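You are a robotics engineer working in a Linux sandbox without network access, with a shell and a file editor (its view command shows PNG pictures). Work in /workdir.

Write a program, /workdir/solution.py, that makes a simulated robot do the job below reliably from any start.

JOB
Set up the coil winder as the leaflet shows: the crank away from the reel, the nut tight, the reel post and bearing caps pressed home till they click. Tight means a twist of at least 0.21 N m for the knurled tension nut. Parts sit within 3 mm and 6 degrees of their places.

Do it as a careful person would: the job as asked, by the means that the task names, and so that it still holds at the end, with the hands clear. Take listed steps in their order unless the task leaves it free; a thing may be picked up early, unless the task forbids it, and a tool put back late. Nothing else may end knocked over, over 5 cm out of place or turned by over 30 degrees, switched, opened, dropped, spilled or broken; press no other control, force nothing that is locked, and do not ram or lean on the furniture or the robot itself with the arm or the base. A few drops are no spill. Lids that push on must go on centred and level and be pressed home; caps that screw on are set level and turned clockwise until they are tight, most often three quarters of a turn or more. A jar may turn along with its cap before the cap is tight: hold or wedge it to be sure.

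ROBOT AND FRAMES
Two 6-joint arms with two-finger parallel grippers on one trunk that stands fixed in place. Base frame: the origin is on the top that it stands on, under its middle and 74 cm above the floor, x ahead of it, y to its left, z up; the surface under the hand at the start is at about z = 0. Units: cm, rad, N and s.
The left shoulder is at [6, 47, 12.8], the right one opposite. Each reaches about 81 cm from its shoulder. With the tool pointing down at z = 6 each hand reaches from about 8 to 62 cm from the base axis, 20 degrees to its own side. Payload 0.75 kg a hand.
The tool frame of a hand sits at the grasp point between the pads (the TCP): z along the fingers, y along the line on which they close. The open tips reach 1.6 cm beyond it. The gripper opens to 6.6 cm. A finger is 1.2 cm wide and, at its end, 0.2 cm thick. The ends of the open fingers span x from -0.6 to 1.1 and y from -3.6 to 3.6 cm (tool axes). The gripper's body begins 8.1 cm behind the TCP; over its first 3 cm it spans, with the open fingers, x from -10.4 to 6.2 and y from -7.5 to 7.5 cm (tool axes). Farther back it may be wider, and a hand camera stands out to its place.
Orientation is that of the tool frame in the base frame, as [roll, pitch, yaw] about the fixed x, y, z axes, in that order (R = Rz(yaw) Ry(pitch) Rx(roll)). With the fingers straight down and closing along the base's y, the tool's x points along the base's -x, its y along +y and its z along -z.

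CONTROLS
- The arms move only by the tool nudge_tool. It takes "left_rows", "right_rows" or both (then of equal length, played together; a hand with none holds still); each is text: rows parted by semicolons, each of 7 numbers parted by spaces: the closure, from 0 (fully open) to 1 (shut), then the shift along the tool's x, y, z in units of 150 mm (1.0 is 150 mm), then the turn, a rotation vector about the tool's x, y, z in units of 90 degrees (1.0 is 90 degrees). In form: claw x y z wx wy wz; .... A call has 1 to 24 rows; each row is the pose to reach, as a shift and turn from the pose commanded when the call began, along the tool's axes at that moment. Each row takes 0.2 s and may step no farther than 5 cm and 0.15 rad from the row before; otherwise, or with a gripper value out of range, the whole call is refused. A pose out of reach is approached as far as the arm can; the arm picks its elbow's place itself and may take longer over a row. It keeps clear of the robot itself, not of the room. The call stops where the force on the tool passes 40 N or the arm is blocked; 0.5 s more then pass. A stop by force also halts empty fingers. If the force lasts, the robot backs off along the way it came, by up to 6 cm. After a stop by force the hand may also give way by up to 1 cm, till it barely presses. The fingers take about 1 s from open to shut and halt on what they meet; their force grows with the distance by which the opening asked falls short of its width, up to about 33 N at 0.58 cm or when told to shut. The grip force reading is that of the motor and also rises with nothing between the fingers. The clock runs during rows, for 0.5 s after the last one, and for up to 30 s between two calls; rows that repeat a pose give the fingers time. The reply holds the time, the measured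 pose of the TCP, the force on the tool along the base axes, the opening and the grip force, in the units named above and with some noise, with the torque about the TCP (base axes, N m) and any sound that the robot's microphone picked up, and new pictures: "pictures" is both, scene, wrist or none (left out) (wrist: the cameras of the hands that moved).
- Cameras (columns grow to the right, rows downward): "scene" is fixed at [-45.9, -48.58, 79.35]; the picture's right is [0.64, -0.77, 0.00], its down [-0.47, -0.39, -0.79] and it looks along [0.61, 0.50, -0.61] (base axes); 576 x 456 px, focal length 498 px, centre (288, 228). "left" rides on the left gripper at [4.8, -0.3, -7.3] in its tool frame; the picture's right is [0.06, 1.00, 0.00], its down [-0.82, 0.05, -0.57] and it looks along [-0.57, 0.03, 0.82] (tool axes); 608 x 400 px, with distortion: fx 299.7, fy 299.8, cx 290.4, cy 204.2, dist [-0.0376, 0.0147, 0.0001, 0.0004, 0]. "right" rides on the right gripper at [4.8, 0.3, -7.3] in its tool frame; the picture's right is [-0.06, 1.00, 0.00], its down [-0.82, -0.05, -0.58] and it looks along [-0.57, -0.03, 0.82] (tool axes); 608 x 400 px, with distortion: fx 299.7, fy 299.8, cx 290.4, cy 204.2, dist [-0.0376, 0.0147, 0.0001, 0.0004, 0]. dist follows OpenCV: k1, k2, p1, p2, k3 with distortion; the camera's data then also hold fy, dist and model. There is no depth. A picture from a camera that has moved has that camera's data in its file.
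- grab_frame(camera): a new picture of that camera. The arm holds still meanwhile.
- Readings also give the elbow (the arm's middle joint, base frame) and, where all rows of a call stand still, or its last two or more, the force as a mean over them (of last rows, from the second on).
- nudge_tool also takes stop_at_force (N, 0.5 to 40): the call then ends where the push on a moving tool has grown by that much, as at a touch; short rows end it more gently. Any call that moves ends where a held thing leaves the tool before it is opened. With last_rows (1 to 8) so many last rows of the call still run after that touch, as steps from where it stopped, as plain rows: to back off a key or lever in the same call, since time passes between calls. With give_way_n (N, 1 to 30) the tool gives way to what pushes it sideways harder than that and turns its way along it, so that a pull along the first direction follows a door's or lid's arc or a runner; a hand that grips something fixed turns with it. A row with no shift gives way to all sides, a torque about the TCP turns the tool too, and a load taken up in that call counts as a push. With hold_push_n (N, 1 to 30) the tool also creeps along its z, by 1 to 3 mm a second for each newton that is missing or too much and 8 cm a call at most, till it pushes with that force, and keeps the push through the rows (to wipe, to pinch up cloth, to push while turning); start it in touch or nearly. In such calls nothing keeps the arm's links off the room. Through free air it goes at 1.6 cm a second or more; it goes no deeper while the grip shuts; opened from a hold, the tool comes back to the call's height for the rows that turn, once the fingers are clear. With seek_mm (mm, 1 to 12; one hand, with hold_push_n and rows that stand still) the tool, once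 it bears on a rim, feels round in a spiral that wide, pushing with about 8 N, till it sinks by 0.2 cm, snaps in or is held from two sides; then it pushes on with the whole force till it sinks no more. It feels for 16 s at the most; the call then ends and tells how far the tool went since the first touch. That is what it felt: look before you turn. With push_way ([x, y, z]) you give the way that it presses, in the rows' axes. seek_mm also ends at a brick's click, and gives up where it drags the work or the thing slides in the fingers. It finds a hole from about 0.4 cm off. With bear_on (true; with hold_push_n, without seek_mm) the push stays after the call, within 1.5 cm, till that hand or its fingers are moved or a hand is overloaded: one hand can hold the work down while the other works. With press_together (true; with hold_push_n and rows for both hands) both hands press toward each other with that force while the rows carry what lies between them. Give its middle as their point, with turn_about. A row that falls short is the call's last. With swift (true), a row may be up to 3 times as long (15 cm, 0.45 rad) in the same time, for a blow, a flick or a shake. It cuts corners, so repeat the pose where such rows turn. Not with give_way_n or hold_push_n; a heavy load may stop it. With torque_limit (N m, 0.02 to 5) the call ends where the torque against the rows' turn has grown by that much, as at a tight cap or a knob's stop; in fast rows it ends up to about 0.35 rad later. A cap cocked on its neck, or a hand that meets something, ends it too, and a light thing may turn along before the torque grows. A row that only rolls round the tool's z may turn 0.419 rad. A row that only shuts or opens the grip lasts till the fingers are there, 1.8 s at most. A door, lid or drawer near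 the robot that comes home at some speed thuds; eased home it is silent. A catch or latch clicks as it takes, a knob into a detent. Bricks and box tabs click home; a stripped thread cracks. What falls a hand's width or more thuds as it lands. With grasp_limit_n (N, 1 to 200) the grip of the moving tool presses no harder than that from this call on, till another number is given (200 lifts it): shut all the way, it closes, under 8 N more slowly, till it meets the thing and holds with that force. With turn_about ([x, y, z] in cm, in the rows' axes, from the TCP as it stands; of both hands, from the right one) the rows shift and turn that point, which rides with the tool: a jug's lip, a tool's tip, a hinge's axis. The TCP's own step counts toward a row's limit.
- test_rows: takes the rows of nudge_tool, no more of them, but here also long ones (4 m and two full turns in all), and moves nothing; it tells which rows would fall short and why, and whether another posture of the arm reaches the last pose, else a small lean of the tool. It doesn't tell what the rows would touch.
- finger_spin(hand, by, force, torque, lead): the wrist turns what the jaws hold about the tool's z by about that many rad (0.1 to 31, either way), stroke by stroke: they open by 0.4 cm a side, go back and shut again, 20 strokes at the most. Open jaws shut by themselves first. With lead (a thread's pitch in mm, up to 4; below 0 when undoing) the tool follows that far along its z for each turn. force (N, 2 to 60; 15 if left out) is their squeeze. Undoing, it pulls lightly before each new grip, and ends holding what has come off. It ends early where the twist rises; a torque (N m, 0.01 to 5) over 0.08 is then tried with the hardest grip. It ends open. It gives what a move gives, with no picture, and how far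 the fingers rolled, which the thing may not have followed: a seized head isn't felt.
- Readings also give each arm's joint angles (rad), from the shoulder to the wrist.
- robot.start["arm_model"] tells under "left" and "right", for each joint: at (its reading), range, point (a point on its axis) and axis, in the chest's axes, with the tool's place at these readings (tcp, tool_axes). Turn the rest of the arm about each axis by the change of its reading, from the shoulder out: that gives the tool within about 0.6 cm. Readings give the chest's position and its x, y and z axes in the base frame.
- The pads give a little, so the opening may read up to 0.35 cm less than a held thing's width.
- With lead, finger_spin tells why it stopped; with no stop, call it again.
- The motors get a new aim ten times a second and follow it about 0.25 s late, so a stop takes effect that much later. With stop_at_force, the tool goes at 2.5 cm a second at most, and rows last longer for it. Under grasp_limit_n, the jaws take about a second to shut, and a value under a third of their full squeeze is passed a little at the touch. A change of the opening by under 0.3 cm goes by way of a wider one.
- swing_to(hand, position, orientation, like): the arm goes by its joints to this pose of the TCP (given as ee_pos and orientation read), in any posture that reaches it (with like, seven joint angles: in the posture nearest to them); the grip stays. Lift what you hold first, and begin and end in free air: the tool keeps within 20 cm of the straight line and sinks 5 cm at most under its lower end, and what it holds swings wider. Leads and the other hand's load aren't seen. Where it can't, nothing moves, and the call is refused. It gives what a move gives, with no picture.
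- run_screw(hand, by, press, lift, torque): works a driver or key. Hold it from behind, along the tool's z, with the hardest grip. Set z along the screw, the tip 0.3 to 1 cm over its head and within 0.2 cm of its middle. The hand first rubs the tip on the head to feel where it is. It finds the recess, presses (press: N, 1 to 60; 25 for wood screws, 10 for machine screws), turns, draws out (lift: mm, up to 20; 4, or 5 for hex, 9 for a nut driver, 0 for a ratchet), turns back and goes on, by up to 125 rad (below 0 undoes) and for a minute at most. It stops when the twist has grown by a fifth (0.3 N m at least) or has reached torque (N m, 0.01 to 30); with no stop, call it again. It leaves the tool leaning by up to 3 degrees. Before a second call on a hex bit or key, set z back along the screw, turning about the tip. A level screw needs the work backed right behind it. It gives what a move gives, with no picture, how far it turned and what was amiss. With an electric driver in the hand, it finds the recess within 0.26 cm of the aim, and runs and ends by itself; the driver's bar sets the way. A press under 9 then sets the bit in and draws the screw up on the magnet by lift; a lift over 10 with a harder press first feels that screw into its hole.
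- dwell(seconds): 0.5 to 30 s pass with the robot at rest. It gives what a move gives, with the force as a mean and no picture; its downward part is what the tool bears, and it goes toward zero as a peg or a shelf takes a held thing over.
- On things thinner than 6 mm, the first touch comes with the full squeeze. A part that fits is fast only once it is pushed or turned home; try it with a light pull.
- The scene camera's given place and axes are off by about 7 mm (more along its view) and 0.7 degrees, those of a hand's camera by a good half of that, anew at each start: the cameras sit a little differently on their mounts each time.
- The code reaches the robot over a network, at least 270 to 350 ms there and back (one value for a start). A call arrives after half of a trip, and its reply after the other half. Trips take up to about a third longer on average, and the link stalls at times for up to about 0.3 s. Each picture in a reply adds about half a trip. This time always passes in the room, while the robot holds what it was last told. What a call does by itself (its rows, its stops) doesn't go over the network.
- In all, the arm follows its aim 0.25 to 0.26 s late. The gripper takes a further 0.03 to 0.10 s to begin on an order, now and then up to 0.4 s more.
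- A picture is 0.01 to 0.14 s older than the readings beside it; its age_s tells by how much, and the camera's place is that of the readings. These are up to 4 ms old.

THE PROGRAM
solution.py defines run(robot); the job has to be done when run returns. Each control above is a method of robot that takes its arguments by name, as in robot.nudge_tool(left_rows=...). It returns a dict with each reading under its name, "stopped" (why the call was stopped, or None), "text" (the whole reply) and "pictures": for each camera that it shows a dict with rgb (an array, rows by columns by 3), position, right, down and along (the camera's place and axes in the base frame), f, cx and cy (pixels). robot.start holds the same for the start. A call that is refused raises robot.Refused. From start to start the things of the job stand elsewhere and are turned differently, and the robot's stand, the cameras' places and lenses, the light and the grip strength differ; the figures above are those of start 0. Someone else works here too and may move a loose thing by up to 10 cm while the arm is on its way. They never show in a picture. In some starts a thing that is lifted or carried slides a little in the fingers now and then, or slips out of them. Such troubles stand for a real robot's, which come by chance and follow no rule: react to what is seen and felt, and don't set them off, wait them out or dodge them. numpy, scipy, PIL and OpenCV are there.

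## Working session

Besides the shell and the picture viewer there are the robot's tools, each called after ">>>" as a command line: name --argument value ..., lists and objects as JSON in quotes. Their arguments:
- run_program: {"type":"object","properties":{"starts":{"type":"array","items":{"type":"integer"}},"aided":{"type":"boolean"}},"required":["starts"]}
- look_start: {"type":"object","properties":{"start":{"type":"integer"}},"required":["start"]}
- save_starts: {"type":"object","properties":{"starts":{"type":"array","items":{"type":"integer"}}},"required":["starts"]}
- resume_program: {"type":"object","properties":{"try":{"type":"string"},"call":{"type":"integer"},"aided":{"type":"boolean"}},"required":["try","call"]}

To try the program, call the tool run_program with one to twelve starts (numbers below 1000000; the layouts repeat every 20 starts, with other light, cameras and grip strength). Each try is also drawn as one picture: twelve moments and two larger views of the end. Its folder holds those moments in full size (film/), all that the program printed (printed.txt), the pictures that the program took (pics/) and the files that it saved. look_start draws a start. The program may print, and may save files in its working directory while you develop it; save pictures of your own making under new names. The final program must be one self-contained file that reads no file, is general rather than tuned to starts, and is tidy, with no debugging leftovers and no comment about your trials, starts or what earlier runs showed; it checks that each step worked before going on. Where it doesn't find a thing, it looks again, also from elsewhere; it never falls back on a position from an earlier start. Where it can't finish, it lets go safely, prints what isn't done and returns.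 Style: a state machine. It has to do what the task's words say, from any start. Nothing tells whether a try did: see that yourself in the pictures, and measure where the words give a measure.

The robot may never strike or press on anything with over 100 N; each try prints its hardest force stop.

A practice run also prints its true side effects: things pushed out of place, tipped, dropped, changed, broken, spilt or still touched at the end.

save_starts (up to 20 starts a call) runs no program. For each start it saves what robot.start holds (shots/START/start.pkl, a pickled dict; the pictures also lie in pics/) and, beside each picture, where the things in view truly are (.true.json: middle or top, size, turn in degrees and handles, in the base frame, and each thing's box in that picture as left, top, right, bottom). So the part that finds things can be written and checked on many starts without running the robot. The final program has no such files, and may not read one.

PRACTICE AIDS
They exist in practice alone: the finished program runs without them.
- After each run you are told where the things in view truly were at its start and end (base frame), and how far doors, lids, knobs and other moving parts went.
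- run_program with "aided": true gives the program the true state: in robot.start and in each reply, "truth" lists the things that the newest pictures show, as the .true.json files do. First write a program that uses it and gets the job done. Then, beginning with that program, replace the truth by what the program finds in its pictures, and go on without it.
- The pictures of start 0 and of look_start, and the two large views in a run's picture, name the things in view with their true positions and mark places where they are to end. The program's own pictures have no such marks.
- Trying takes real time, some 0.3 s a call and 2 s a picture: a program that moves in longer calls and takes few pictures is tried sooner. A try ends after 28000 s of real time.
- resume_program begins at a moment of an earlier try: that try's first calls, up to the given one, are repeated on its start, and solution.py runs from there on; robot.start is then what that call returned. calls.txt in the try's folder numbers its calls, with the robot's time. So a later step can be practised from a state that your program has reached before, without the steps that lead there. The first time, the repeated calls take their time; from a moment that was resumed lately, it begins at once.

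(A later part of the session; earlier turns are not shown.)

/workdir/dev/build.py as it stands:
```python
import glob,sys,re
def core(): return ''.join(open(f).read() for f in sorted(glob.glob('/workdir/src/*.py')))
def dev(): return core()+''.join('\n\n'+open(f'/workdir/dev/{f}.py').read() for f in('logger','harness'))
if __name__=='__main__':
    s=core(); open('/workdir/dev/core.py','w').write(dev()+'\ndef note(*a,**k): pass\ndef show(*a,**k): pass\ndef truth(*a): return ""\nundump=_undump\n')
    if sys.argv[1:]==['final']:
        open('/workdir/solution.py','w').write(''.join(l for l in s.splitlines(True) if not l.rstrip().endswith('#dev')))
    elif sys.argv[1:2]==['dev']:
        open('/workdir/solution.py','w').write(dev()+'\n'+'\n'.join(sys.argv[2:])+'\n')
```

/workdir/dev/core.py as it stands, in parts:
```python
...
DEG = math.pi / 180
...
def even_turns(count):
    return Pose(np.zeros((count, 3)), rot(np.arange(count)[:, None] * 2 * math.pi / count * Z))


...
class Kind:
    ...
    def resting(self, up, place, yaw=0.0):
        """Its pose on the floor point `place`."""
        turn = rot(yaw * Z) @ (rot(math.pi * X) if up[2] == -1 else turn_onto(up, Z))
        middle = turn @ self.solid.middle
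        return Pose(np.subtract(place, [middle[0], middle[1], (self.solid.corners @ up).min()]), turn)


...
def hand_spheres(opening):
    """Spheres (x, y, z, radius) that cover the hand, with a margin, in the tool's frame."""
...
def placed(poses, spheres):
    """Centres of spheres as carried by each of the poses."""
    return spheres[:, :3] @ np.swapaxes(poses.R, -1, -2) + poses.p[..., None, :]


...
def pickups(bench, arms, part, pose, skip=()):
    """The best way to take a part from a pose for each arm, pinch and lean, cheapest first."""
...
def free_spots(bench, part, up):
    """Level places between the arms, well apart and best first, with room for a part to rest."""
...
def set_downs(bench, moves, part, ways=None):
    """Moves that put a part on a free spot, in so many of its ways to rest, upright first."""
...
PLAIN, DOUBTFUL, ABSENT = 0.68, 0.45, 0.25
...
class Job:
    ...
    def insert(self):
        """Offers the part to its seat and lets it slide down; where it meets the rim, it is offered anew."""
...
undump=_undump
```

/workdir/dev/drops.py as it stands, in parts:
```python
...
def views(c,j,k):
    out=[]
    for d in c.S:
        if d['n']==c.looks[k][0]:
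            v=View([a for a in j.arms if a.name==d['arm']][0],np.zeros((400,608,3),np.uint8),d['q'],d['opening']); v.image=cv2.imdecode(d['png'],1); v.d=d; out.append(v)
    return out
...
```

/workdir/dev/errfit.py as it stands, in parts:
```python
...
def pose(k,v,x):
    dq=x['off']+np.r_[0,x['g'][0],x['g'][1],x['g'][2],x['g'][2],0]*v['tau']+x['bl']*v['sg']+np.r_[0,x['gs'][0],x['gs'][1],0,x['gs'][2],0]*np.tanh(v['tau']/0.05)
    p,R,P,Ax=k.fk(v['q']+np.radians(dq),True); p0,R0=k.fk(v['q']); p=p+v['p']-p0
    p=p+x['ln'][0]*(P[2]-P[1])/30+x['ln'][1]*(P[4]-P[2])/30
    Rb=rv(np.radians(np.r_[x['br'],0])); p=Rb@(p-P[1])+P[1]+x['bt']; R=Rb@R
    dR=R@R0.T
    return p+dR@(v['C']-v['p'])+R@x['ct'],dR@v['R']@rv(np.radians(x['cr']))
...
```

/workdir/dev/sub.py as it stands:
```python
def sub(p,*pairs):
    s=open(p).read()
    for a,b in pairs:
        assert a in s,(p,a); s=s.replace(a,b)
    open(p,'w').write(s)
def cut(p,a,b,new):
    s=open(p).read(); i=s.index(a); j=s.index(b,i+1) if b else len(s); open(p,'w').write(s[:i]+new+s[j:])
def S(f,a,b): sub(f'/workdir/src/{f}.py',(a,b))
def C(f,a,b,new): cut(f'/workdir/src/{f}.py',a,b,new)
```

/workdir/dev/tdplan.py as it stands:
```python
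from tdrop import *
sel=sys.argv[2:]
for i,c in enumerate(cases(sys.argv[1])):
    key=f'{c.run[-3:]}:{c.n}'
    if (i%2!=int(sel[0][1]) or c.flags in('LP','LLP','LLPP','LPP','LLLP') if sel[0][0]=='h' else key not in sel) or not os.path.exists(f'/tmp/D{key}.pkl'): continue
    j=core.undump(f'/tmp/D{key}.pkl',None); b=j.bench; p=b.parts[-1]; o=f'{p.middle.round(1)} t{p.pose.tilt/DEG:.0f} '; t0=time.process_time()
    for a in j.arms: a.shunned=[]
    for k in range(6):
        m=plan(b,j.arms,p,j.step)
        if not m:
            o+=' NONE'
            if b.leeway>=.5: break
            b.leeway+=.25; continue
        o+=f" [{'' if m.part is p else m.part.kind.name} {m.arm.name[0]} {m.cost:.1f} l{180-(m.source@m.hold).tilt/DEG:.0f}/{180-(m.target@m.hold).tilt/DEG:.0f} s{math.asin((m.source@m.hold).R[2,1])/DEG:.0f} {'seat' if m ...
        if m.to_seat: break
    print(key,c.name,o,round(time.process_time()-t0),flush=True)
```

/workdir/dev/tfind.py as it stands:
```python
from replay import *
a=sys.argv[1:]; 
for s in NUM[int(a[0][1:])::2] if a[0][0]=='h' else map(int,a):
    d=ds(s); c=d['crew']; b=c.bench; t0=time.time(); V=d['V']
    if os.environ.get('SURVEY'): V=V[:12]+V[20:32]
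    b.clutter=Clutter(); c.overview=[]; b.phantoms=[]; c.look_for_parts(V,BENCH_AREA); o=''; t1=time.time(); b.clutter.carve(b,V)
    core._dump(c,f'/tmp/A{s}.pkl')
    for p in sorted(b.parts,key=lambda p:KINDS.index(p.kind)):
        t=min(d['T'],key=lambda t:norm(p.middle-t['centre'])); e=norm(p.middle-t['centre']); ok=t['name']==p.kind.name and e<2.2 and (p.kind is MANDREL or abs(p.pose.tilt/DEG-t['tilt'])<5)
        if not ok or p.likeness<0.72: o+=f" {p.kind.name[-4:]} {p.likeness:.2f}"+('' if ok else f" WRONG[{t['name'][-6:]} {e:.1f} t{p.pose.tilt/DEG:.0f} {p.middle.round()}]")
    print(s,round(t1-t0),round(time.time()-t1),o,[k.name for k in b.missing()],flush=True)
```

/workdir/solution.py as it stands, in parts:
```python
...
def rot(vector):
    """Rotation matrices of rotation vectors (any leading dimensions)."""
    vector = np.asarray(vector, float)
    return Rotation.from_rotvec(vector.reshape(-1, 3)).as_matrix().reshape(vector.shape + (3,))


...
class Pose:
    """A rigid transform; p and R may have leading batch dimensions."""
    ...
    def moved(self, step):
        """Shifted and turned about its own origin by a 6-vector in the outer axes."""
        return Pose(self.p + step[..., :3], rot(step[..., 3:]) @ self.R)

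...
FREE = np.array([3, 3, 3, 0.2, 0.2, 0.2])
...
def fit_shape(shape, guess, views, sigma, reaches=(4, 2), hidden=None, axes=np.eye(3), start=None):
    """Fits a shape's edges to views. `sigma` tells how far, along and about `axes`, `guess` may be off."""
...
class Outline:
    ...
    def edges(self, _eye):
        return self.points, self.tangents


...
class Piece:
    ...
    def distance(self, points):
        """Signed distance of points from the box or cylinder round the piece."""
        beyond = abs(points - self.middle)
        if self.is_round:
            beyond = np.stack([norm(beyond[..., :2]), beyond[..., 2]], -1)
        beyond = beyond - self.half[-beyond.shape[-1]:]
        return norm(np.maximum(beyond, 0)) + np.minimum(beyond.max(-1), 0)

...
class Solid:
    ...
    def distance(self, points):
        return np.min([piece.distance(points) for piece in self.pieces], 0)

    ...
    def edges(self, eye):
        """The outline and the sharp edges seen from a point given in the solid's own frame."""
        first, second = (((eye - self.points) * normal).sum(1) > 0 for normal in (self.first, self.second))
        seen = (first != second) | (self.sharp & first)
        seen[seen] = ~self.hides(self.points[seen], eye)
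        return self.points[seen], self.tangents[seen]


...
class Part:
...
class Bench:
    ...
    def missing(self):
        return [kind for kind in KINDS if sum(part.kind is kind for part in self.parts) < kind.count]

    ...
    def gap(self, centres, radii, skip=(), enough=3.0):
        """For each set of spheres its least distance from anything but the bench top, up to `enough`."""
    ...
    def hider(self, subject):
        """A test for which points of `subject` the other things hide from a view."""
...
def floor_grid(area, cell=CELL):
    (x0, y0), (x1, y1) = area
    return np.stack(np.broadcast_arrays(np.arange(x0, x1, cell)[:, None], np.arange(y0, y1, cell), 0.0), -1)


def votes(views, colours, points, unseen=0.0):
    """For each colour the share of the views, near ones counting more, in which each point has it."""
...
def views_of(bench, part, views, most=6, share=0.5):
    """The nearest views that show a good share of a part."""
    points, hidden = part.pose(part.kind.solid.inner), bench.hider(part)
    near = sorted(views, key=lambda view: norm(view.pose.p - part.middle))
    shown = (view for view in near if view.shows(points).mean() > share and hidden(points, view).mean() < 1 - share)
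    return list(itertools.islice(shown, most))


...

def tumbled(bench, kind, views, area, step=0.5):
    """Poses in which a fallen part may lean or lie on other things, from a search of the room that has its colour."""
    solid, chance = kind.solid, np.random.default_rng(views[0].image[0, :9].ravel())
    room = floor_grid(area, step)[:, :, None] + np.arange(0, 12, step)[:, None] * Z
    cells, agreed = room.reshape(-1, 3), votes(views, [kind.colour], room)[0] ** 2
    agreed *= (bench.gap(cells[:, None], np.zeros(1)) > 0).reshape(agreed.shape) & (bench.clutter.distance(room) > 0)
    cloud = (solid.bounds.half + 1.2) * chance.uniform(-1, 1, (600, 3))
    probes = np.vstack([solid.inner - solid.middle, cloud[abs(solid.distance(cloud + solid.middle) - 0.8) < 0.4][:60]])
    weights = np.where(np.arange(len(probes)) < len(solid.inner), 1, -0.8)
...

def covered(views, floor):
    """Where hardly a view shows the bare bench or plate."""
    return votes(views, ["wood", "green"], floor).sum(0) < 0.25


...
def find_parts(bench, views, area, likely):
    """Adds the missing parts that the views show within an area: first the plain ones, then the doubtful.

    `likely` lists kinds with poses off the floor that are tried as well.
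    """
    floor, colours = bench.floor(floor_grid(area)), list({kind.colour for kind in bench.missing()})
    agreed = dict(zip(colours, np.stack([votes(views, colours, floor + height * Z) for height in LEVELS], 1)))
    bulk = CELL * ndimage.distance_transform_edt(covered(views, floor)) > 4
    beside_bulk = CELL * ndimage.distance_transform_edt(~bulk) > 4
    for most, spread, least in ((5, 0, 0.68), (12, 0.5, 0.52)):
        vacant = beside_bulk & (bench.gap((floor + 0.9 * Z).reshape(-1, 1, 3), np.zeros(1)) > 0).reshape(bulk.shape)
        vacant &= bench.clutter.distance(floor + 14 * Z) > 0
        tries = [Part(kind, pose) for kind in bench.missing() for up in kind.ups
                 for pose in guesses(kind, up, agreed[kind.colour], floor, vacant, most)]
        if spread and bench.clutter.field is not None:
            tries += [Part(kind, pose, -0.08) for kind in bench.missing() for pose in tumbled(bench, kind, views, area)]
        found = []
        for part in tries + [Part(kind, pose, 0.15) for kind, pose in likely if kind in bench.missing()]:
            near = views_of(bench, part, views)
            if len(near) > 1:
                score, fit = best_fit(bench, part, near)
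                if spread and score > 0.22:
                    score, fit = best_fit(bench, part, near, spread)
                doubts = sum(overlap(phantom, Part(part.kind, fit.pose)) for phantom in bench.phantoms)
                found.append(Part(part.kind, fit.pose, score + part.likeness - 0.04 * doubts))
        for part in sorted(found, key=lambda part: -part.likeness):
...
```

```bash
cd /workdir && cat > dev/t.py <<'EOF'
from tdrop import *
j=core.undump('/tmp/D131:1144.pkl',None); b=j.bench; p=b.parts[-1]
for a in j.arms: a.shunned=[]
def d(m): return f"{m.arm.name[0]} c{m.cost:.1f} w{m.width} l{180-(m.source@m.hold).tilt/DEG:.0f}"
M=pickups(b,j.arms,p,p.pose); print([d(m) for m in M])
import collections; n=collections.Counter(); t0=time.time()
R=list(set_downs(b,M,p)); print(len(R),time.time()-t0)
for f in R[::3]:
    M2=pickups(b,j.arms,p,f.target); print(d(f),f.target.p,round(f.target.yaw/DEG),round(f.target.tilt/DEG),[d(m) for m in M2 if 180-(m.source@m.hold).tilt/DEG>30])
EOF
./py dev/t.py; ./n 035_start130 547 575;  ./n 035_start130 955 1006; ./n 035_start138 775 794
```

```text
['r c-0.5 w1.8 l0', 'r c-0.2 w4.8 l0', 'r c-0.1 w1.8 l10', 'r c-0.0 w4.8 l10', 'r c0.3 w4.8 l10', 'r c0.3 w1.8 l20', 'r c0.4 w4.8 l20', 'r c2.2 w1.8 l10']
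36 1.6976943016052246
r c-0.2 w1.8 l0 [12.5  0.   1.8] -160 180 []
r c-0.2 w1.8 l0 [12.5 -0.   1.8] -160 180 []
r c-0.5 w1.8 l0 [12.5  7.5  1.8] -180 180 []
r c-0.5 w1.8 l0 [12.5  7.5  1.8] 180 180 []
r c-0.7 w1.8 l0 [12.5 -7.5  1.8] -180 180 []
r c-0.7 w1.8 l0 [12.5 -7.5  1.8] 180 180 []
r c-0.7 w1.8 l0 [ 12.5 -15.    1.8] 0 180 ['r c0.5 w1.8 l35', 'r c0.6 w1.8 l35', 'r c0.9 w4.8 l35', 'r c0.9 w1.8 l45', 'l c1.0 w4.8 l35']
r c-0.7 w1.8 l0 [ 12.5 -15.    1.8] 0 180 ['r c0.5 w1.8 l35', 'r c0.6 w1.8 l35', 'r c0.9 w4.8 l35', 'r c0.9 w1.8 l45', 'l c1.0 w4.8 l35']
r c1.2 w4.8 l20 [12.5 15.   1.8] -180 180 ['l c0.5 w1.8 l35', 'l c0.6 w1.8 l35', 'l c0.7 w4.8 l35', 'l c0.9 w1.8 l45', 'r c0.9 w4.8 l35']
r c1.2 w4.8 l20 [12.5 15.   1.8] 180 180 ['l c0.5 w1.8 l35', 'l c0.6 w1.8 l35', 'l c0.7 w4.8 l35', 'l c0.9 w1.8 l45', 'r c0.9 w4.8 l35']
r c-0.8 w1.8 l0 [ 15.5 -22.5   1.8] 0 180 ['r c0.4 w1.8 l35', 'r c0.4 w1.8 l35', 'r c0.7 w1.8 l45', 'r c1.3 w4.8 l35']
r c-0.8 w1.8 l0 [ 15.5 -22.5   1.8] 0 180 ['r c0.4 w1.8 l35', 'r c0.4 w1.8 l35', 'r c0.7 w1.8 l45', 'r c1.3 w4.8 l35']
547 1200s DROPPED knurled tension nut [-8.32 3.19]
547 1200s SETBACK carry dropped knurled tension nut
547 1200s lose knurled tension nut [18.38 0.71 6.16]
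553 1217s LOOKED 4 [7.38 -10.29 29.38 11.71] [] 0.29
553 1217s has crank mandrel 0.92 [32.68 -28.48 3.] 90.00 T[4.22 -6.23 -0.02] y-90.0 t8
553 1217s has winder upright 0.84 [13.23 17.16 3.9] 0.03 T[1.7 2.36 0.05] y48.0 t0
553 1217s has bearing cap 0.84 [41.05 -36.59 0.9] 0.00 T[4.54 3.93 -0.05] y123.0 t0
553 1217s has bearing cap 0.82 [12.02 -13.53 0.91] 0.01 T[3.75 2.27 -0.08] y59.0 t0
553 1217s has winder upright 0.69 [21.85 20.59 2.] 90.00 T[1.45 2.09 0.03] y-179.0 t90
553 1217s has knurled tension nut 0.92 [16.08 0.64 0.7] 180.00 T[2.16 2.55 0.02] y122.0 t180
553 1217s == plan knurled tension nut left 11.33 3.00 4.60 lean 35.00 55.00 False [8.54 11.55 1.48]
555 1242s look 1.00 90 [0.58 -0.25 -0.01 -0. 0. 17.91] T[1.59 2.81 0.03] y122.0 t180
556 1244s SETBACK pick a pose is out of the left arm's reach
557 1246s == plan knurled tension nut left 13.92 3.00 3.60 lean 35.00 55.00 False [8.54 11.55 1.48]
559 1276s look 0.90 113 [-0.74 -0.17 -0.01 -0. -0. 9.03] T[2.33 2.97 0.04] y122.0 t180
566 1285s between 0.77 T[2.33 2.97 0.04] y122.0 t180
568 1288s closed 2.90 23.10 [0.53 0.01 0.15 0.14 -0.02 -0.09]
570 1291s SETBACK carry the left arm stopped: stopped in row 1 (left hand): the held thing left the tool; the commanded pose is now the measured one
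570 1291s lose knurled tension nut [16.16 0.65 4.72]
959 2106s sunk 1.05 [-0.51 0.59 10.51 0.17 0.16 0.] [4.7, 3.2, 9.1] 0
963 2114s sunk 1.05 [-0.61 1.69 10.49 0.34 0.2 -0.23] [0.6, 1.0, 8.0] 0
967 2122s sunk 1.03 [0.88 2.68 10.27 0.82 0.11 -0.24] [5.8, 5.6, 12.1] 0
974 2134s expected T[2.26 2.7 7.21] y91.0 t179 lean 53.93 [-0.81 -0. -0.59] 1.55
974 2134s held [0.06 0.21 0.1 0.23 0.17 0.26 0.33 0.34 0.24 0.21 0.22 0.2 0.18 0.33 0.21 0.29 0.25 0.32 0.24 0.28 0.25 0.28 0.17 0.16 0.19 0.22 0.28 0.11] [0.52 -0.41 1.1
974 2134s SETBACK carry the winder upright cannot be made out in the grip
976 2140s expected T[2.33 2.66 7.33] y31.0 t179 lean 53.93 [-0.4 0.7 -0.59] 1.55
976 2140s held [0.25 0.29 0.22 0.39 0.22 0.4 0.44 0.42 0.32 0.42 0.3 0.41 0.23 0.39 0.23 0.4 0.22 0.41 0.23 0.35 0.24 0.33 0.25 0.26 0.25 0.32 0.27 0.21] [1.61 -0.45 0.73
992 2172s LOOKED 3 [4.59 -16.91 23.41 1.91] [] 4.18
992 2172s examined winder upright 0.00 winder upright 0.64 [14.12 -7.29 3.9]
992 2172s == plan winder upright right 5.81 1.60 3.20 lean 35.00 55.00 False [13.4 -22.5 2.]
993 2187s look 0.64 152 [0.24 0.49 -0. -0. 0. -3.07] T[1.59 1.38 -0.01] y29.0 t180
1000 2200s between 0.74 T[1.59 1.38 -0.01] y29.0 t180
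1002 2203s closed 1.53 22.90 [-0.92 -0.02 -1.22 0.19 0.02 0.19]
1005 2214s HEARD thud
1005 2214s SETBACK carry the right arm stopped: stopped in row 15 (right hand): the held thing left the tool; the commanded pose is now the measured one
1005 2214s lose winder upright [8.78 -23.26 12.95]
775 1669s twisted True T[3.35 0.66 0.] y-77.0 t0 [0.07 0.61 8.62]
780 1677s == plan winder upright left 12.87 4.00 4.60 lean 34.99 35.00 False [17. 24.9 0.8]
782 1717s look 0.84 196 [-0. 1.07 -0. 0. 0. 0.01] T[3.01 -0.24 0.03] y109.0 t90
789 1727s between 0.80 T[3.01 -0.24 0.03] y109.0 t90
791 1730s closed 3.94 26.60 [0.37 -0.72 -0.19 -0.14 0.01 0.3]
793 1734s SETBACK carry the left arm stopped: stopped in row 6 (left hand): the held thing left the tool; the commanded pose is now the measured one
793 1734s lose winder upright [17.8 12.15 10.44]
```

```bash
cd /workdir && cat > dev/t.py <<'EOF'
from tdrop import *
j=core.undump('/tmp/D131:1144.pkl',None); b=j.bench; p=b.parts[-1]
for a in j.arms: a.shunned=[]
def d(m): return f"{m.arm.name[0]} c{m.cost:.1f} w{m.width} l{180-(m.source@m.hold).tilt/DEG:.0f} x{(m.source@m.hold).R[2,0]:.1f}"
M=pickups(b,j.arms,p,p.pose)
R=list(set_downs(b,M,p)); print([s for s in free_spots(b,p,Y)])
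for f in R:
    M2=[m for m in pickups(b,j.arms,p,f.target) if 180-(m.source@m.hold).tilt/DEG>30 and m.width>4]
    if M2:
        n=next(set_downs(b,M2,p,2),None)
        print(f.target.p,round(f.target.yaw/DEG),[d(m) for m in M2],n and n.cost)
m=M2[0]
for m in M2:
  T=p.kind.resting(Y,(0,0,0))@even_turns(2)@m.hold; S=hand_spheres(5.7); print(T.R[:,2,2],(placed(T,S)[...,2]-S[:,3]).min(-1),(placed(T,S)[...,2]-S[:,3]).argmin(-1),len(S))
EOF
./py dev/t.py; ./n 035_start130 926 955 "has [bc]"
```

```text
[array([12.5,  0. ,  0. ]), array([12.5,  7.5,  0. ]), array([12.5, -7.5,  0. ]), array([ 12.5, -15. ,   0. ]), array([12.5, 15. ,  0. ]), array([18.5, 19.5,  0. ]), array([ 15.5, -22.5,   0. ])]
[12.5  7.5  1.8] 80 ['l c1.4 w4.8 l35 x-0.6', 'r c1.6 w4.8 l35 x-0.6'] None
[12.5  7.5  1.8] 160 ['l c1.7 w4.8 l35 x-0.6', 'l c2.3 w4.8 l35 x0.6', 'l c4.4 w4.8 l45 x-0.7'] None
[12.5  7.5  1.8] 80 ['l c1.4 w4.8 l35 x-0.6', 'r c1.6 w4.8 l35 x-0.6'] None
[12.5  7.5  1.8] 160 ['l c1.7 w4.8 l35 x-0.6', 'l c2.3 w4.8 l35 x0.6', 'l c4.4 w4.8 l45 x-0.7'] None
[ 12.5 -15.    1.8] 0 ['r c0.9 w4.8 l35 x0.6', 'l c1.0 w4.8 l35 x-0.6'] None
[ 12.5 -15.    1.8] -100 ['r c0.5 w4.8 l35 x-0.6', 'r c0.7 w4.8 l35 x0.6', 'r c1.0 w4.8 l45 x-0.7'] None
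[ 12.5 -15.    1.8] 0 ['r c0.9 w4.8 l35 x0.6', 'l c1.0 w4.8 l35 x-0.6'] None
[ 12.5 -15.    1.8] -100 ['r c0.5 w4.8 l35 x-0.6', 'r c0.7 w4.8 l35 x0.6', 'r c1.0 w4.8 l45 x-0.7'] None
[12.5 15.   1.8] -180 ['l c0.7 w4.8 l35 x0.6', 'r c0.9 w4.8 l35 x-0.6'] None
[12.5 15.   1.8] -100 ['l c0.4 w4.8 l35 x0.6', 'l c0.4 w4.8 l35 x-0.6', 'l c0.7 w4.8 l45 x-0.7'] None
[12.5 15.   1.8] 160 ['l c0.6 w4.8 l35 x-0.6', 'r c0.6 w4.8 l35 x-0.6', 'l c1.1 w4.8 l35 x0.6', 'l c1.5 w4.8 l45 x-0.7'] None
[12.5 15.   1.8] 180 ['l c0.7 w4.8 l35 x0.6', 'r c0.9 w4.8 l35 x-0.6'] None
[12.5 15.   1.8] -100 ['l c0.4 w4.8 l35 x0.6', 'l c0.4 w4.8 l35 x-0.6', 'l c0.7 w4.8 l45 x-0.7'] None
[12.5 15.   1.8] 160 ['l c0.6 w4.8 l35 x-0.6', 'r c0.6 w4.8 l35 x-0.6', 'l c1.1 w4.8 l35 x0.6', 'l c1.5 w4.8 l45 x-0.7'] None
[ 15.5 -22.5   1.8] 0 ['r c1.3 w4.8 l35 x-0.6'] None
[ 15.5 -22.5   1.8] -100 ['r c0.4 w4.8 l35 x0.6', 'r c0.4 w4.8 l35 x-0.6', 'r c0.7 w4.8 l45 x-0.7'] None
[ 15.5 -22.5   1.8] 0 ['r c1.3 w4.8 l35 x-0.6'] None
[ 15.5 -22.5   1.8] -100 ['r c0.4 w4.8 l35 x0.6', 'r c0.4 w4.8 l35 x-0.6', 'r c0.7 w4.8 l45 x-0.7'] None
926 2029s DROPPED winder upright [0.53 4.24]
926 2029s SETBACK carry dropped winder upright
926 2029s lose winder upright [27.43 1.79 11.71]
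932 2047s LOOKED 4 [16.43 -9.21 38.43 12.79] ['winder upright'] 5.88
936 2065s LOOKED 3 [7.43 -18.21 47.43 21.79] [] 1.17
936 2065s has winder upright 0.71 [29.43 -14.7 4.4] 90.00 T[1.68 9.04 -0.] y9.0 t90
936 2065s == plan winder upright right 2.16 1.60 3.20 lean 35.00 55.00 True [23.32 -12.71 0.8]
938 2075s look 0.63 150 [0.6 -3.51 -0. -0. 0. 0.31] T[1.28 12.58 0.] y9.0 t90
945 2085s between 0.40 T[1.28 12.58 0.] y9.0 t90
947 2088s closed 1.55 22.70 [0.59 0.43 -1.83 -0.09 -0.08 0.11]
950 2096s expected T[1.5 2.97 7.52] y90.0 t179 lean 54.07 [-0.81 0. -0.59] 1.55
950 2096s held [0.02 0.09 0.03 0.13 0.02 0.25 0.37 0.36 0.2 0.11 0.16 0.22 0.08 0.21 0.08 0.18 0.06 0.2 0.07 0.18 0.07 0.12 0.09 0.09 0.06 0.14 0.21 0.11] [2.17 -0.01 -0.
950 2096s plate 1.00 14 [0.44 -0. 0. 0. 0. 0.01]
954 2101s settled [0.39 -0.6 -0.72 -0.05 -0.01 -0.11]Traceback (most recent call last):
  File "/workdir/dev/t.py", line 12, in <module>
    m=M2[0]
      ~~^^^
IndexError: list index out of range
```

```bash
cd /workdir && cat > /tmp/e7.py <<'EOF'
import sys,re; sys.path.insert(0,'dev')
from sub import *
S('h_plan','35, -35, 45]','35, -35, 40, -40, 45]')
S('d2_parts','''    def hides(self, points, eye):
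        inward''','''    @property
    def on_end(self):
        """Whether its axis is vertical, either way up."""
        return abs(self.pose.R[2, 2]) > 0.99

    def hides(self, points, eye):
        inward''')
S('i_find','part.kind.turns == 2 or part.pose.tilt > 0.5','part.kind.turns == 2 or not part.on_end')
S('i_find','part.kind.turns > 2 and part.pose.tilt < 0.5','part.kind.turns > 2 and part.on_end')
S('j_crew','56 if post.pose.tilt < 0.5 else 30','56 if post.on_end else 30')
S('k_job','''            if part.likeness < PLAIN and not part.examined and part in self.bench.parts:
''','''            unsure = part.likeness < PLAIN + (0 if part.on_end else 0.1)
            if unsure and not part.examined and part in self.bench.parts:
''')
EOF
python3 /tmp/e7.py; python3 dev/build.py; ./py dev/tdplan.py 035 131:1144 > /tmp/o0 & ./py dev/tdplan.py 035 140:1011; wait; cat /tmp/o0; ./sk 035; ls /tmp/ds*.pkl | wc -l; cat dev/tplan.py
```

```text
140:1011 bearing cap [ 27.6 -23.    0.9] t180  [ r 11.3 l50/40 s-0 90] [ l 3.5 l45/45 s-0 seat] 18
131:1144 bearing cap [ 39.8 -11.9   0.9] t180  [ r 30.0 l0/0 s0 180] [ l 8.8 l40/50 s-0 90] [ l 3.3 l45/45 s-0 seat] 68
130 936 upright: | 1.05 1.05 1.03; 
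131 339 post: | 1.56 | 1.43 | 1.51 1.55; 
133 396 post: | 1.42 | 1.57 | 0.13; 
136 
137 
138 179 roller: | 2.86 1.47 -0.14; 369 post: | 1.63 | 0.18; 
139 
140 
22
from replay import *
a=sys.argv[1:]
for s in NUM[int(a[0][1:])::2] if a[0][0]=='h' else map(int,a):
    c=core.undump(f'/tmp/A{s}.pkl',None); b=c.bench; arms=c.arms; o=''; b.phantoms=[]
    for x in arms: x.shunned=[]; x.goal=x.joints_for(x.parking)
    for st in LEAFLET:
        for i in range(6):
            t=time.time(); m=cheapest(plan(b,arms,p,st) for p in b.parts if p.kind is st.kind and not p.fitted)
            if not m: o+=f' {st.kind.name[-4:]} NONE;'; break
            x=m.arm; sp=hand_spheres(m.opening); q1=x.joints_for(m.source@m.hold+LIFT*Z); q2=x.joints_for(m.target@m.hold+(st.depth+1.8 if m.to_seat else LIFT-.5)*Z)
            ld=part_spheres(m.part.kind.solid); sp2=np.vstack([hand_spheres(m.width),np.c_[m.hold.inv()(ld[:,:3]),ld[:,3]]])
            r=''.join('' if route(b,x,u,v,w,k) else f'!R{n}' for n,(u,v,w,k) in enumerate([(x.goal,q1,sp,()),(q1,q2,sp2,[m.part]),(q2,x.goal,sp,[m.part])]))
            if m.cost>2 or not m.to_seat or r: o+=f" {m.part.kind.name[-4:]} {m.arm.name[0]} {m.cost:.1f} {180-(m.source@m.hold).tilt/DEG:.0f}/{180-(m.target@m.hold).tilt/DEG:.0f}{r}"+(f' ({time.time()-t:.0f}s)' if time.time()-t>8 else '')+(';' if m.to_seat else f' ->{m.target.p.round().astype(int)[:2]} t{m.target.tilt/DEG:.0f}')
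            m.part.pose=m.target
            if m.to_seat: m.part.fitted=True; break
    print(s,o,flush=True)
```

```bash
cd /workdir && (./py dev/tfind.py h0; ./py dev/tplan.py h0) > /tmp/o0 2>&1 & cd /workdir; (./py dev/tfind.py h1; ./py dev/tplan.py h1) > /tmp/o1 2>&1; wait; cat /tmp/o0 /tmp/o1
```

```text
Still running in the background as job /tmp/bash_jobs.1000/ed4fe2d05a76 (pid 14947).
```

```bash
cd /workdir && W=200 ./n 035_start131 291 390 "has [bcwk]" | grep -v "plate\|settled"; W=200 ./n 035_start133 385 440 "has [bcwk]" | grep -v "plate\|settled"
```

```text
291 734s DROPPED reel post [4.32 15.21]
291 734s SETBACK carry dropped reel post
291 734s lose reel post [31.06 13.43 13.32]
296 750s LOOKED 4 [20.06 2.43 42.06 24.43] [] 8.96
296 750s has reel post 0.66 [32.84 18.51 2.4] 89.46 T[2.64 -1.11 0.04] y-179.0 t90
300 777s LOOKED 3 [22.97 8.64 42.7 28.38] [] 5.10
300 777s examined reel post 0.66 reel post 0.68 [32.82 18.49 2.4]
304 798s foot [0.71, 0.71, 0.6, 0.4, 0.41, 0.33, 0.2, 0.7, 0.7] [-0.1, -0.1, 0.4, 1.0, 1.0, 1.1, 1.3, 1.5, 1.5] 129
304 798s lose reel post [32.84 18.49 2.41]
309 823s LOOKED 4 [21.84 7.49 43.84 29.49] [] 9.34
309 823s has reel post 0.71 [32.82 18.49 2.41] 89.67 T[2.75 -0.93 -0.1] y-179.0 t90
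313 848s foot [0.74, 0.73, 0.57, 0.41, 0.44, 0.39, 0.19, 0.73, 0.74] [1.5, 1.5, 1.5, 1.6, 1.6, 1.7, 5.0, -0.3, -0.3] 129
313 848s == plan reel post left 9.63 1.20 2.80 lean 0.63 9.15 False [10.19 4.43 1.88]
314 883s look 0.79 223 [-0.13 0.06 -0. -0. -0. 0.14] T[2.81 -1.05 -0.1] y-179.0 t90
321 893s between 0.65 T[2.81 -1.05 -0.1] y-179.0 t90
323 896s closed 1.09 33.60 [1.66 0.45 0.16 -0.06 -0.33 0.06]
325 901s expected T[1.85 -2.62 0.47] y-153.0 t99 lean 8.59 [-0.03 -0.15 -0.99] 1.08
325 901s held [0.17 0.28 0.19 0.2 0.43 0.45 0.58 0.6 0.36 0.36 0.36 0.29 0.29 0.18 0.25 0.06 0.22 0.17 0.12 0.09 0.1 0.03 0.11 0.12 0.12 0.07 0.06 0.11] [-0.07 -0.13 -0.09 -0.01 -0.15 0.06]
339 933s foot [0.43, 0.43, 0.47, 0.24, 0.24, 0.27, 0.23, 0.48, 0.44] [29.1, 28.9, 24.8, 3.1, -2.5, -2.7, -8.7, -11.3, -11.4] 137
339 933s == plan reel post left 4.65 1.20 2.80 lean 45.36 55.00 True [28.54 8.7 0.9]
340 968s look 0.74 224 [-0.03 -0.41 -0. -0. 0. 0.] T[2.35 -1.28 0.31] y-151.0 t99
347 980s between 0.82 T[2.35 -1.28 0.31] y-151.0 t99
349 983s closed 1.08 33.20 [-1.36 -0.33 -0.19 0.07 0.41 -0.11]
352 993s expected T[2.28 -0.89 0.03] y-6.0 t1 lean 54.74 [0.82 -0. -0.58] 1.08
352 993s held [0.25 0.35 0.31 0.36 0.55 0.47 0.78 0.78 0.55 0.41 0.42 0.44 0.32 0.27 0.31 0.14 0.2 0.28 0.24 0.28 0.19 0.24 0.23 0.27 0.23 0.23 0.22 0.2] [-0.12 0.04 0.24 -0. -0.02 -0.]
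359 1001s sunk 1.56 [-0.36 -1.67 15.64 -0.41 -0.39 -0.31] [0.1, 4.8, 6.5] 0
362 1006s expected T[2.91 -0.95 -1.2] y-6.0 t1 lean 54.49 [0.81 0.01 -0.58] 1.08
362 1006s held [0.34 0.5 0.5 0.49 0.56 0.6 0.77 0.78 0.61 0.54 0.57 0.54 0.38 0.33 0.39 0.31 0.37 0.25 0.24 0.25 0.36 0.3 0.37 0.27 0.29 0.35 0.31 0.36] [-0.14 0.02 0.19 -0.02 -0.09 -0.02]
370 1015s sunk 1.43 [0.02 0.1 14.3 0.15 -0.36 -0.23] [-2.3, -1.2, 8.1] 0
373 1019s expected T[2.97 -1.07 -0.75] y-5.0 t0 lean 54.72 [0.82 0. -0.58] 1.08
373 1019s held [0.3 0.35 0.4 0.39 0.49 0.49 0.69 0.73 0.55 0.35 0.3 0.45 0.4 0.31 0.25 0.2 0.27 0.1 0.28 0.13 0.25 0.14 0.25 0.24 0.2 0.18 0.24 0.31] [-0.11 -0. 0.29 -0.05 0.18 -0.07]
380 1027s sunk 1.51 [1.04 -0.09 15.15 0.31 -0.44 -0.2] [-1.6, -1.6, 9.2] 0
384 1035s sunk 1.55 [1.82 -0.7 15.46 -0.04 -0.61 0.02] [0.3, -1.8, 6.2] 0
386 1038s SETBACK insert the reel post did not go into its seat
388 1042s expected T[2.52 -1.63 -1.03] y-26.0 t1 lean 54.38 [0.77 -0.27 -0.58] 1.08
388 1042s held [0.16 0.29 0.21 0.37 0.58 0.5 0.85 0.86 0.61 0.48 0.47 0.43 0.25 0.31 0.24 0.24 0.34 0.17 0.21 0.23 0.26 0.22 0.26 0.21 0.17 0.23 0.25 0.22] [-0. -0. 0.24 0.03 0.07 0.05]
396 1061s foot [0.59, 0.56, 0.4, 0.39, 0.33, 0.38, 0.47, 0.54, 0.6] [-23.6, -24.7, -25.8, -27.7, -29.6, -30.7, -40.9, -42.4, -42.5] 94
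396 1061s == plan reel post left 3.86 1.20 2.80 lean 54.27 45.00 True [29.69 13.19 0.9]
398 1086s look 0.88 228 [-0.21 -0.13 -0. 0. -0. -0.27] T[-7.73 1.4 -0.13] y137.0 t99
405 1098s between 0.81 T[-7.73 1.4 -0.13] y137.0 t99
407 1101s closed 1.13 25.00 [1.13 0.18 0.03 -0.28 0.14 0.01]
410 1112s expected T[-8.37 4.12 -0.48] y2.0 t1 lean 44.43 [-0.54 -0.45 -0.71] 1.13
410 1112s held [0.22 0.23 0.55 0.23 0.55 0.3 0.84 0.81 0.65 0.63 0.65 0.31 0.24 0.43 0.21 0.34 0.2 0.38 0.21 0.36 0.2 0.39 0.25 0.28 0.1 0.36 0.17 0.33] [-0.22 0.19 0.38 -0.2 0.18 -0.19]
418 1120s sunk 1.42 [0.01 -0.05 14.17 -0.14 0.08 0.12] [2.1, 0.9, 9.3] 0
421 1124s expected T[-9.15 3.95 -0.17] y2.0 t1 lean 44.37 [-0.54 -0.44 -0.71] 1.13
421 1124s held [0.26 0.29 0.61 0.39 0.63 0.36 0.76 0.77 0.67 0.67 0.69 0.39 0.37 0.49 0.28 0.51 0.28 0.53 0.34 0.5 0.34 0.41 0.28 0.44 0.28 0.42 0.31 0.46] [-0.12 0.21 0.38 -0.23 0.22 -0.23]
428 1132s sunk 1.57 [1.02 0.18 15.72 -0.26 -0.14 0.12] [0.4, 1.0, 8.3] 0
431 1136s expected T[-8.65 4.45 -0.73] y2.0 t1 lean 44.27 [-0.54 -0.45 -0.72] 1.12
431 1136s held [0.21 0.21 0.54 0.23 0.54 0.31 0.76 0.8 0.6 0.59 0.6 0.28 0.2 0.42 0.21 0.37 0.23 0.4 0.21 0.26 0.2 0.35 0.23 0.35 0.22 0.34 0.19 0.25] [-0.13 0.14 0.48 -0.15 0.23 -0.14]
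```

```bash
cat /tmp/o0 /tmp/o1 | cut -c1-220
```

```text
0 14 1  []
2 36 1   pin 0.59 post 0.59 llar 0.63 ight 0.67 []
5 11 1  ller 0.72 []
10 43 1  ller 0.70 post 0.68 ight 0.64 []
17 20 1  post 0.65 []
44 11 1  []
48 10 1  []
51 11 1  []
54 15 1   pin 0.69 ller 0.64 llar 0.70 []
56 10 1  []
42 22 1   pin 0.61 post 0.62 llar 0.71 []
0   pin l 2.1 20/20; ller r 2.4 0/0; llar l 4.1 20/20 (12s);  cap r 5.2 0/0 ->[ 8 -9] t0
2  ller l 2.8 0/0 (9s); ller r 3.3 0/0 ->[14  0] t0 llar l 2.0 0/0; ight l 5.7 10/10 (12s) ->[10 -4] t90 ight r 3.2 45/45;  cap l 3.3 0/0 ->[12  0] t0
5  ller r 2.4 0/0;
10  ller r 2.1 0/0; llar l 3.8 10/10 (9s); ight l 4.0 45/45 ->[12  0] t0
17  ller r 2.6 0/0; ller r 2.4 0/0; ight r 50.0 10/10 ->[14 -9] t0 post r 4.4 1/1 (11s) ->[ 16 -20] t99 post r 2.2 44/55; disc l 3.8 45/45 (21s);
44  ller r 2.1 0/0; llar l 2.1 0/0;  cap r 2.1 20/20;
48  ller r 2.1 0/0; ller r 2.4 0/0; llar l 2.7 0/0;
51  ller r 2.6 0/0; ller r 2.1 0/0; disc l 2.0 10/10; llar l 2.1 0/0;
54  ller r 2.0 0/0 (11s); ller r 3.9 10/10 (11s); llar l 2.3 0/0;
56  ller r 2.2 0/0;
42   pin l 2.0 35/55; ller l 2.8 0/0 (9s); ller r 3.3 0/0 ->[14  0] t0 llar l 2.0 0/0; ight l 8.4 10/10 ->[ 8 10] t90 ight r 3.9 35/55 ->[12 -8] t0  cap l 3.3 0/0 ->[12  0] t0
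1 11 1   nut 0.72 []
3 9 1   cap 0.72 []
7 9 1  []
13 32 1   pin 0.66  pin 0.60 []
19 11 2   nut 0.72 []
46 12 1   nut 0.68 []
49 13 1  ight 0.70 []
52 10 1  []
55 11 1  post 0.72 disc 0.71 []
58 15 1  post 0.71 []
53 33 1   pin 0.67 []
1  llar l 2.0 0/0;  cap r 2.1 20/20;  cap r 2.5 0/0 ->[12 -8] t0
3  llar l 2.2 0/0;  cap r 3.4 0/0 ->[12  0] t0
7  ller r 2.2 0/0; llar l 2.1 0/0;
13   pin l 4.7 35/55; ller r 3.3 0/0 (10s) ->[14  0] t0 ight l 4.0 0/0 ->[11  1] t90
19  llar l 3.9 10/10 (14s);  cap r 3.1 10/10;
46  ller r 2.2 0/0 (25s); ller r 4.6 35/35 (19s); llar l 2.1 0/0;
49   pin l 2.9 20/20; ller r 3.6 0/0 (18s) ->[14  8] t0 ller r 3.5 10/10; llar l 2.9 0/0;
52  ller r 3.3 0/0 ->[14  0] t0 llar l 2.3 0/0;
55  ller r 2.5 0/0; llar l 2.5 0/0; ight l 2.5 35/35;
58 
53   pin l 4.7 35/55; ller r 3.3 0/0 (11s) ->[14  0] t0 ight l 4.0 0/0 ->[11  1] t90
```

```bash
cd /workdir && cat > /tmp/e8.py <<'EOF'
import sys,re; sys.path.insert(0,'dev')
from sub import *
C('i_find','def tumbled(','def covered(','''def tumbled(bench, kind, views, area, step=0.5, count=2700):
    """Poses in which a fallen part may lean or lie on other things.

    Random poses climb toward the free room that has the part's colour; the best are fitted by their edges.
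    """
    solid, chance = kind.solid, np.random.default_rng(views[0].image[0, :9].ravel())
    room = floor_grid(area, step)[:, :, None] + np.arange(0, 12, step)[:, None] * Z
    cells, agreed = room.reshape(-1, 3), votes(views, [kind.colour], room)[0] ** 2
    agreed *= (bench.gap(cells[:, None], np.zeros(1)) > 0).reshape(agreed.shape) & (bench.clutter.distance(room) > 0)
    cloud = (solid.bounds.half + 1.2) * chance.uniform(-1, 1, (600, 3))
    outer = cloud[abs(solid.distance(cloud + solid.middle) - 0.8) < 0.4][:len(solid.inner)]
    probes = np.vstack([solid.inner - solid.middle, outer])
    weights = np.repeat([1, -0.8], [len(solid.inner), len(outer)])

    def merit(states):
        points = probes @ rot(-states[:, 3:]) + states[:, None, :3]
        return ndimage.map_coordinates(agreed, np.moveaxis((points - cells[0]) / step, -1, 0), order=1) @ weights

    odds = np.maximum(agreed - 1.5 * ndimage.gaussian_filter(agreed, 3 / step), 1e-5).ravel().astype(float) ** 2
    states = np.c_[chance.choice(cells, count, p=odds / odds.sum()), Rotation.random(count, chance).as_rotvec()]
    for size in (0.8, 0.5, 0.3):
        merits = merit(states)
        for _ in range(10):
            others = states + size * chance.normal(size=states.shape) / np.repeat([1, solid.radius], 3)
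            gained = merit(others)
            states, merits = np.where((gained > merits)[:, None], others, states), np.maximum(gained, merits)
        states = states[np.argsort(-merits)[:len(states) // 3]]
    for state in states[:30]:
        part = Part(kind, Pose().moved(state) @ Pose(-solid.middle))
        near = views_of(bench, part, views)
        if len(near) > 1:
            fit = fit_shape(solid, part.pose, near, FREE, (12, 8, 4, 2), bench.hider(part))
            if fit.support > 0.5:
                yield fit.pose


''')
S('i_find','''            tries += [Part(kind, pose, -0.08) for kind in bench.missing() for pose in tumbled(bench, kind, views, area)]
''','''            tries += [Part(kind, pose, -0.08) for kind in bench.missing()
                      for pose in tumbled(bench, kind, views, area)]
''')
S('i_find','''    `likely` lists kinds with poses off the floor that are tried as well.
''','''    `likely` lists kinds with poses off the floor that are tried as well; once the bench is mapped, so is any pose.
''')
EOF
python3 /tmp/e8.py; python3 dev/build.py final; python3 dev/lint.py; ./py dev/tdrop.py 034 133:483 135:392 135:851; grep -c "" solution.py; grep -n "note(\|show(\|truth\|open(\|#dev" solution.py; rm -rf /tmp/src_bak6; cp -r src /tmp/src_bak6; cp solution.py /tmp/final2.py
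```

```text
unused def run 2079
unused local edges _eye 334
attrs never read {'bore'}
undefined set()
133:483 copper wire reel LLLG OK  0: 0.84 e0.15 a0 d1 4s
135:392 cork brake disc LLPLLLLL OK  0: 0.71 e0.08 a3 d2 8s
135:851 crank mandrel LLLG OK  0: 0.73 e0.00 a0 d2 6s
2088
```

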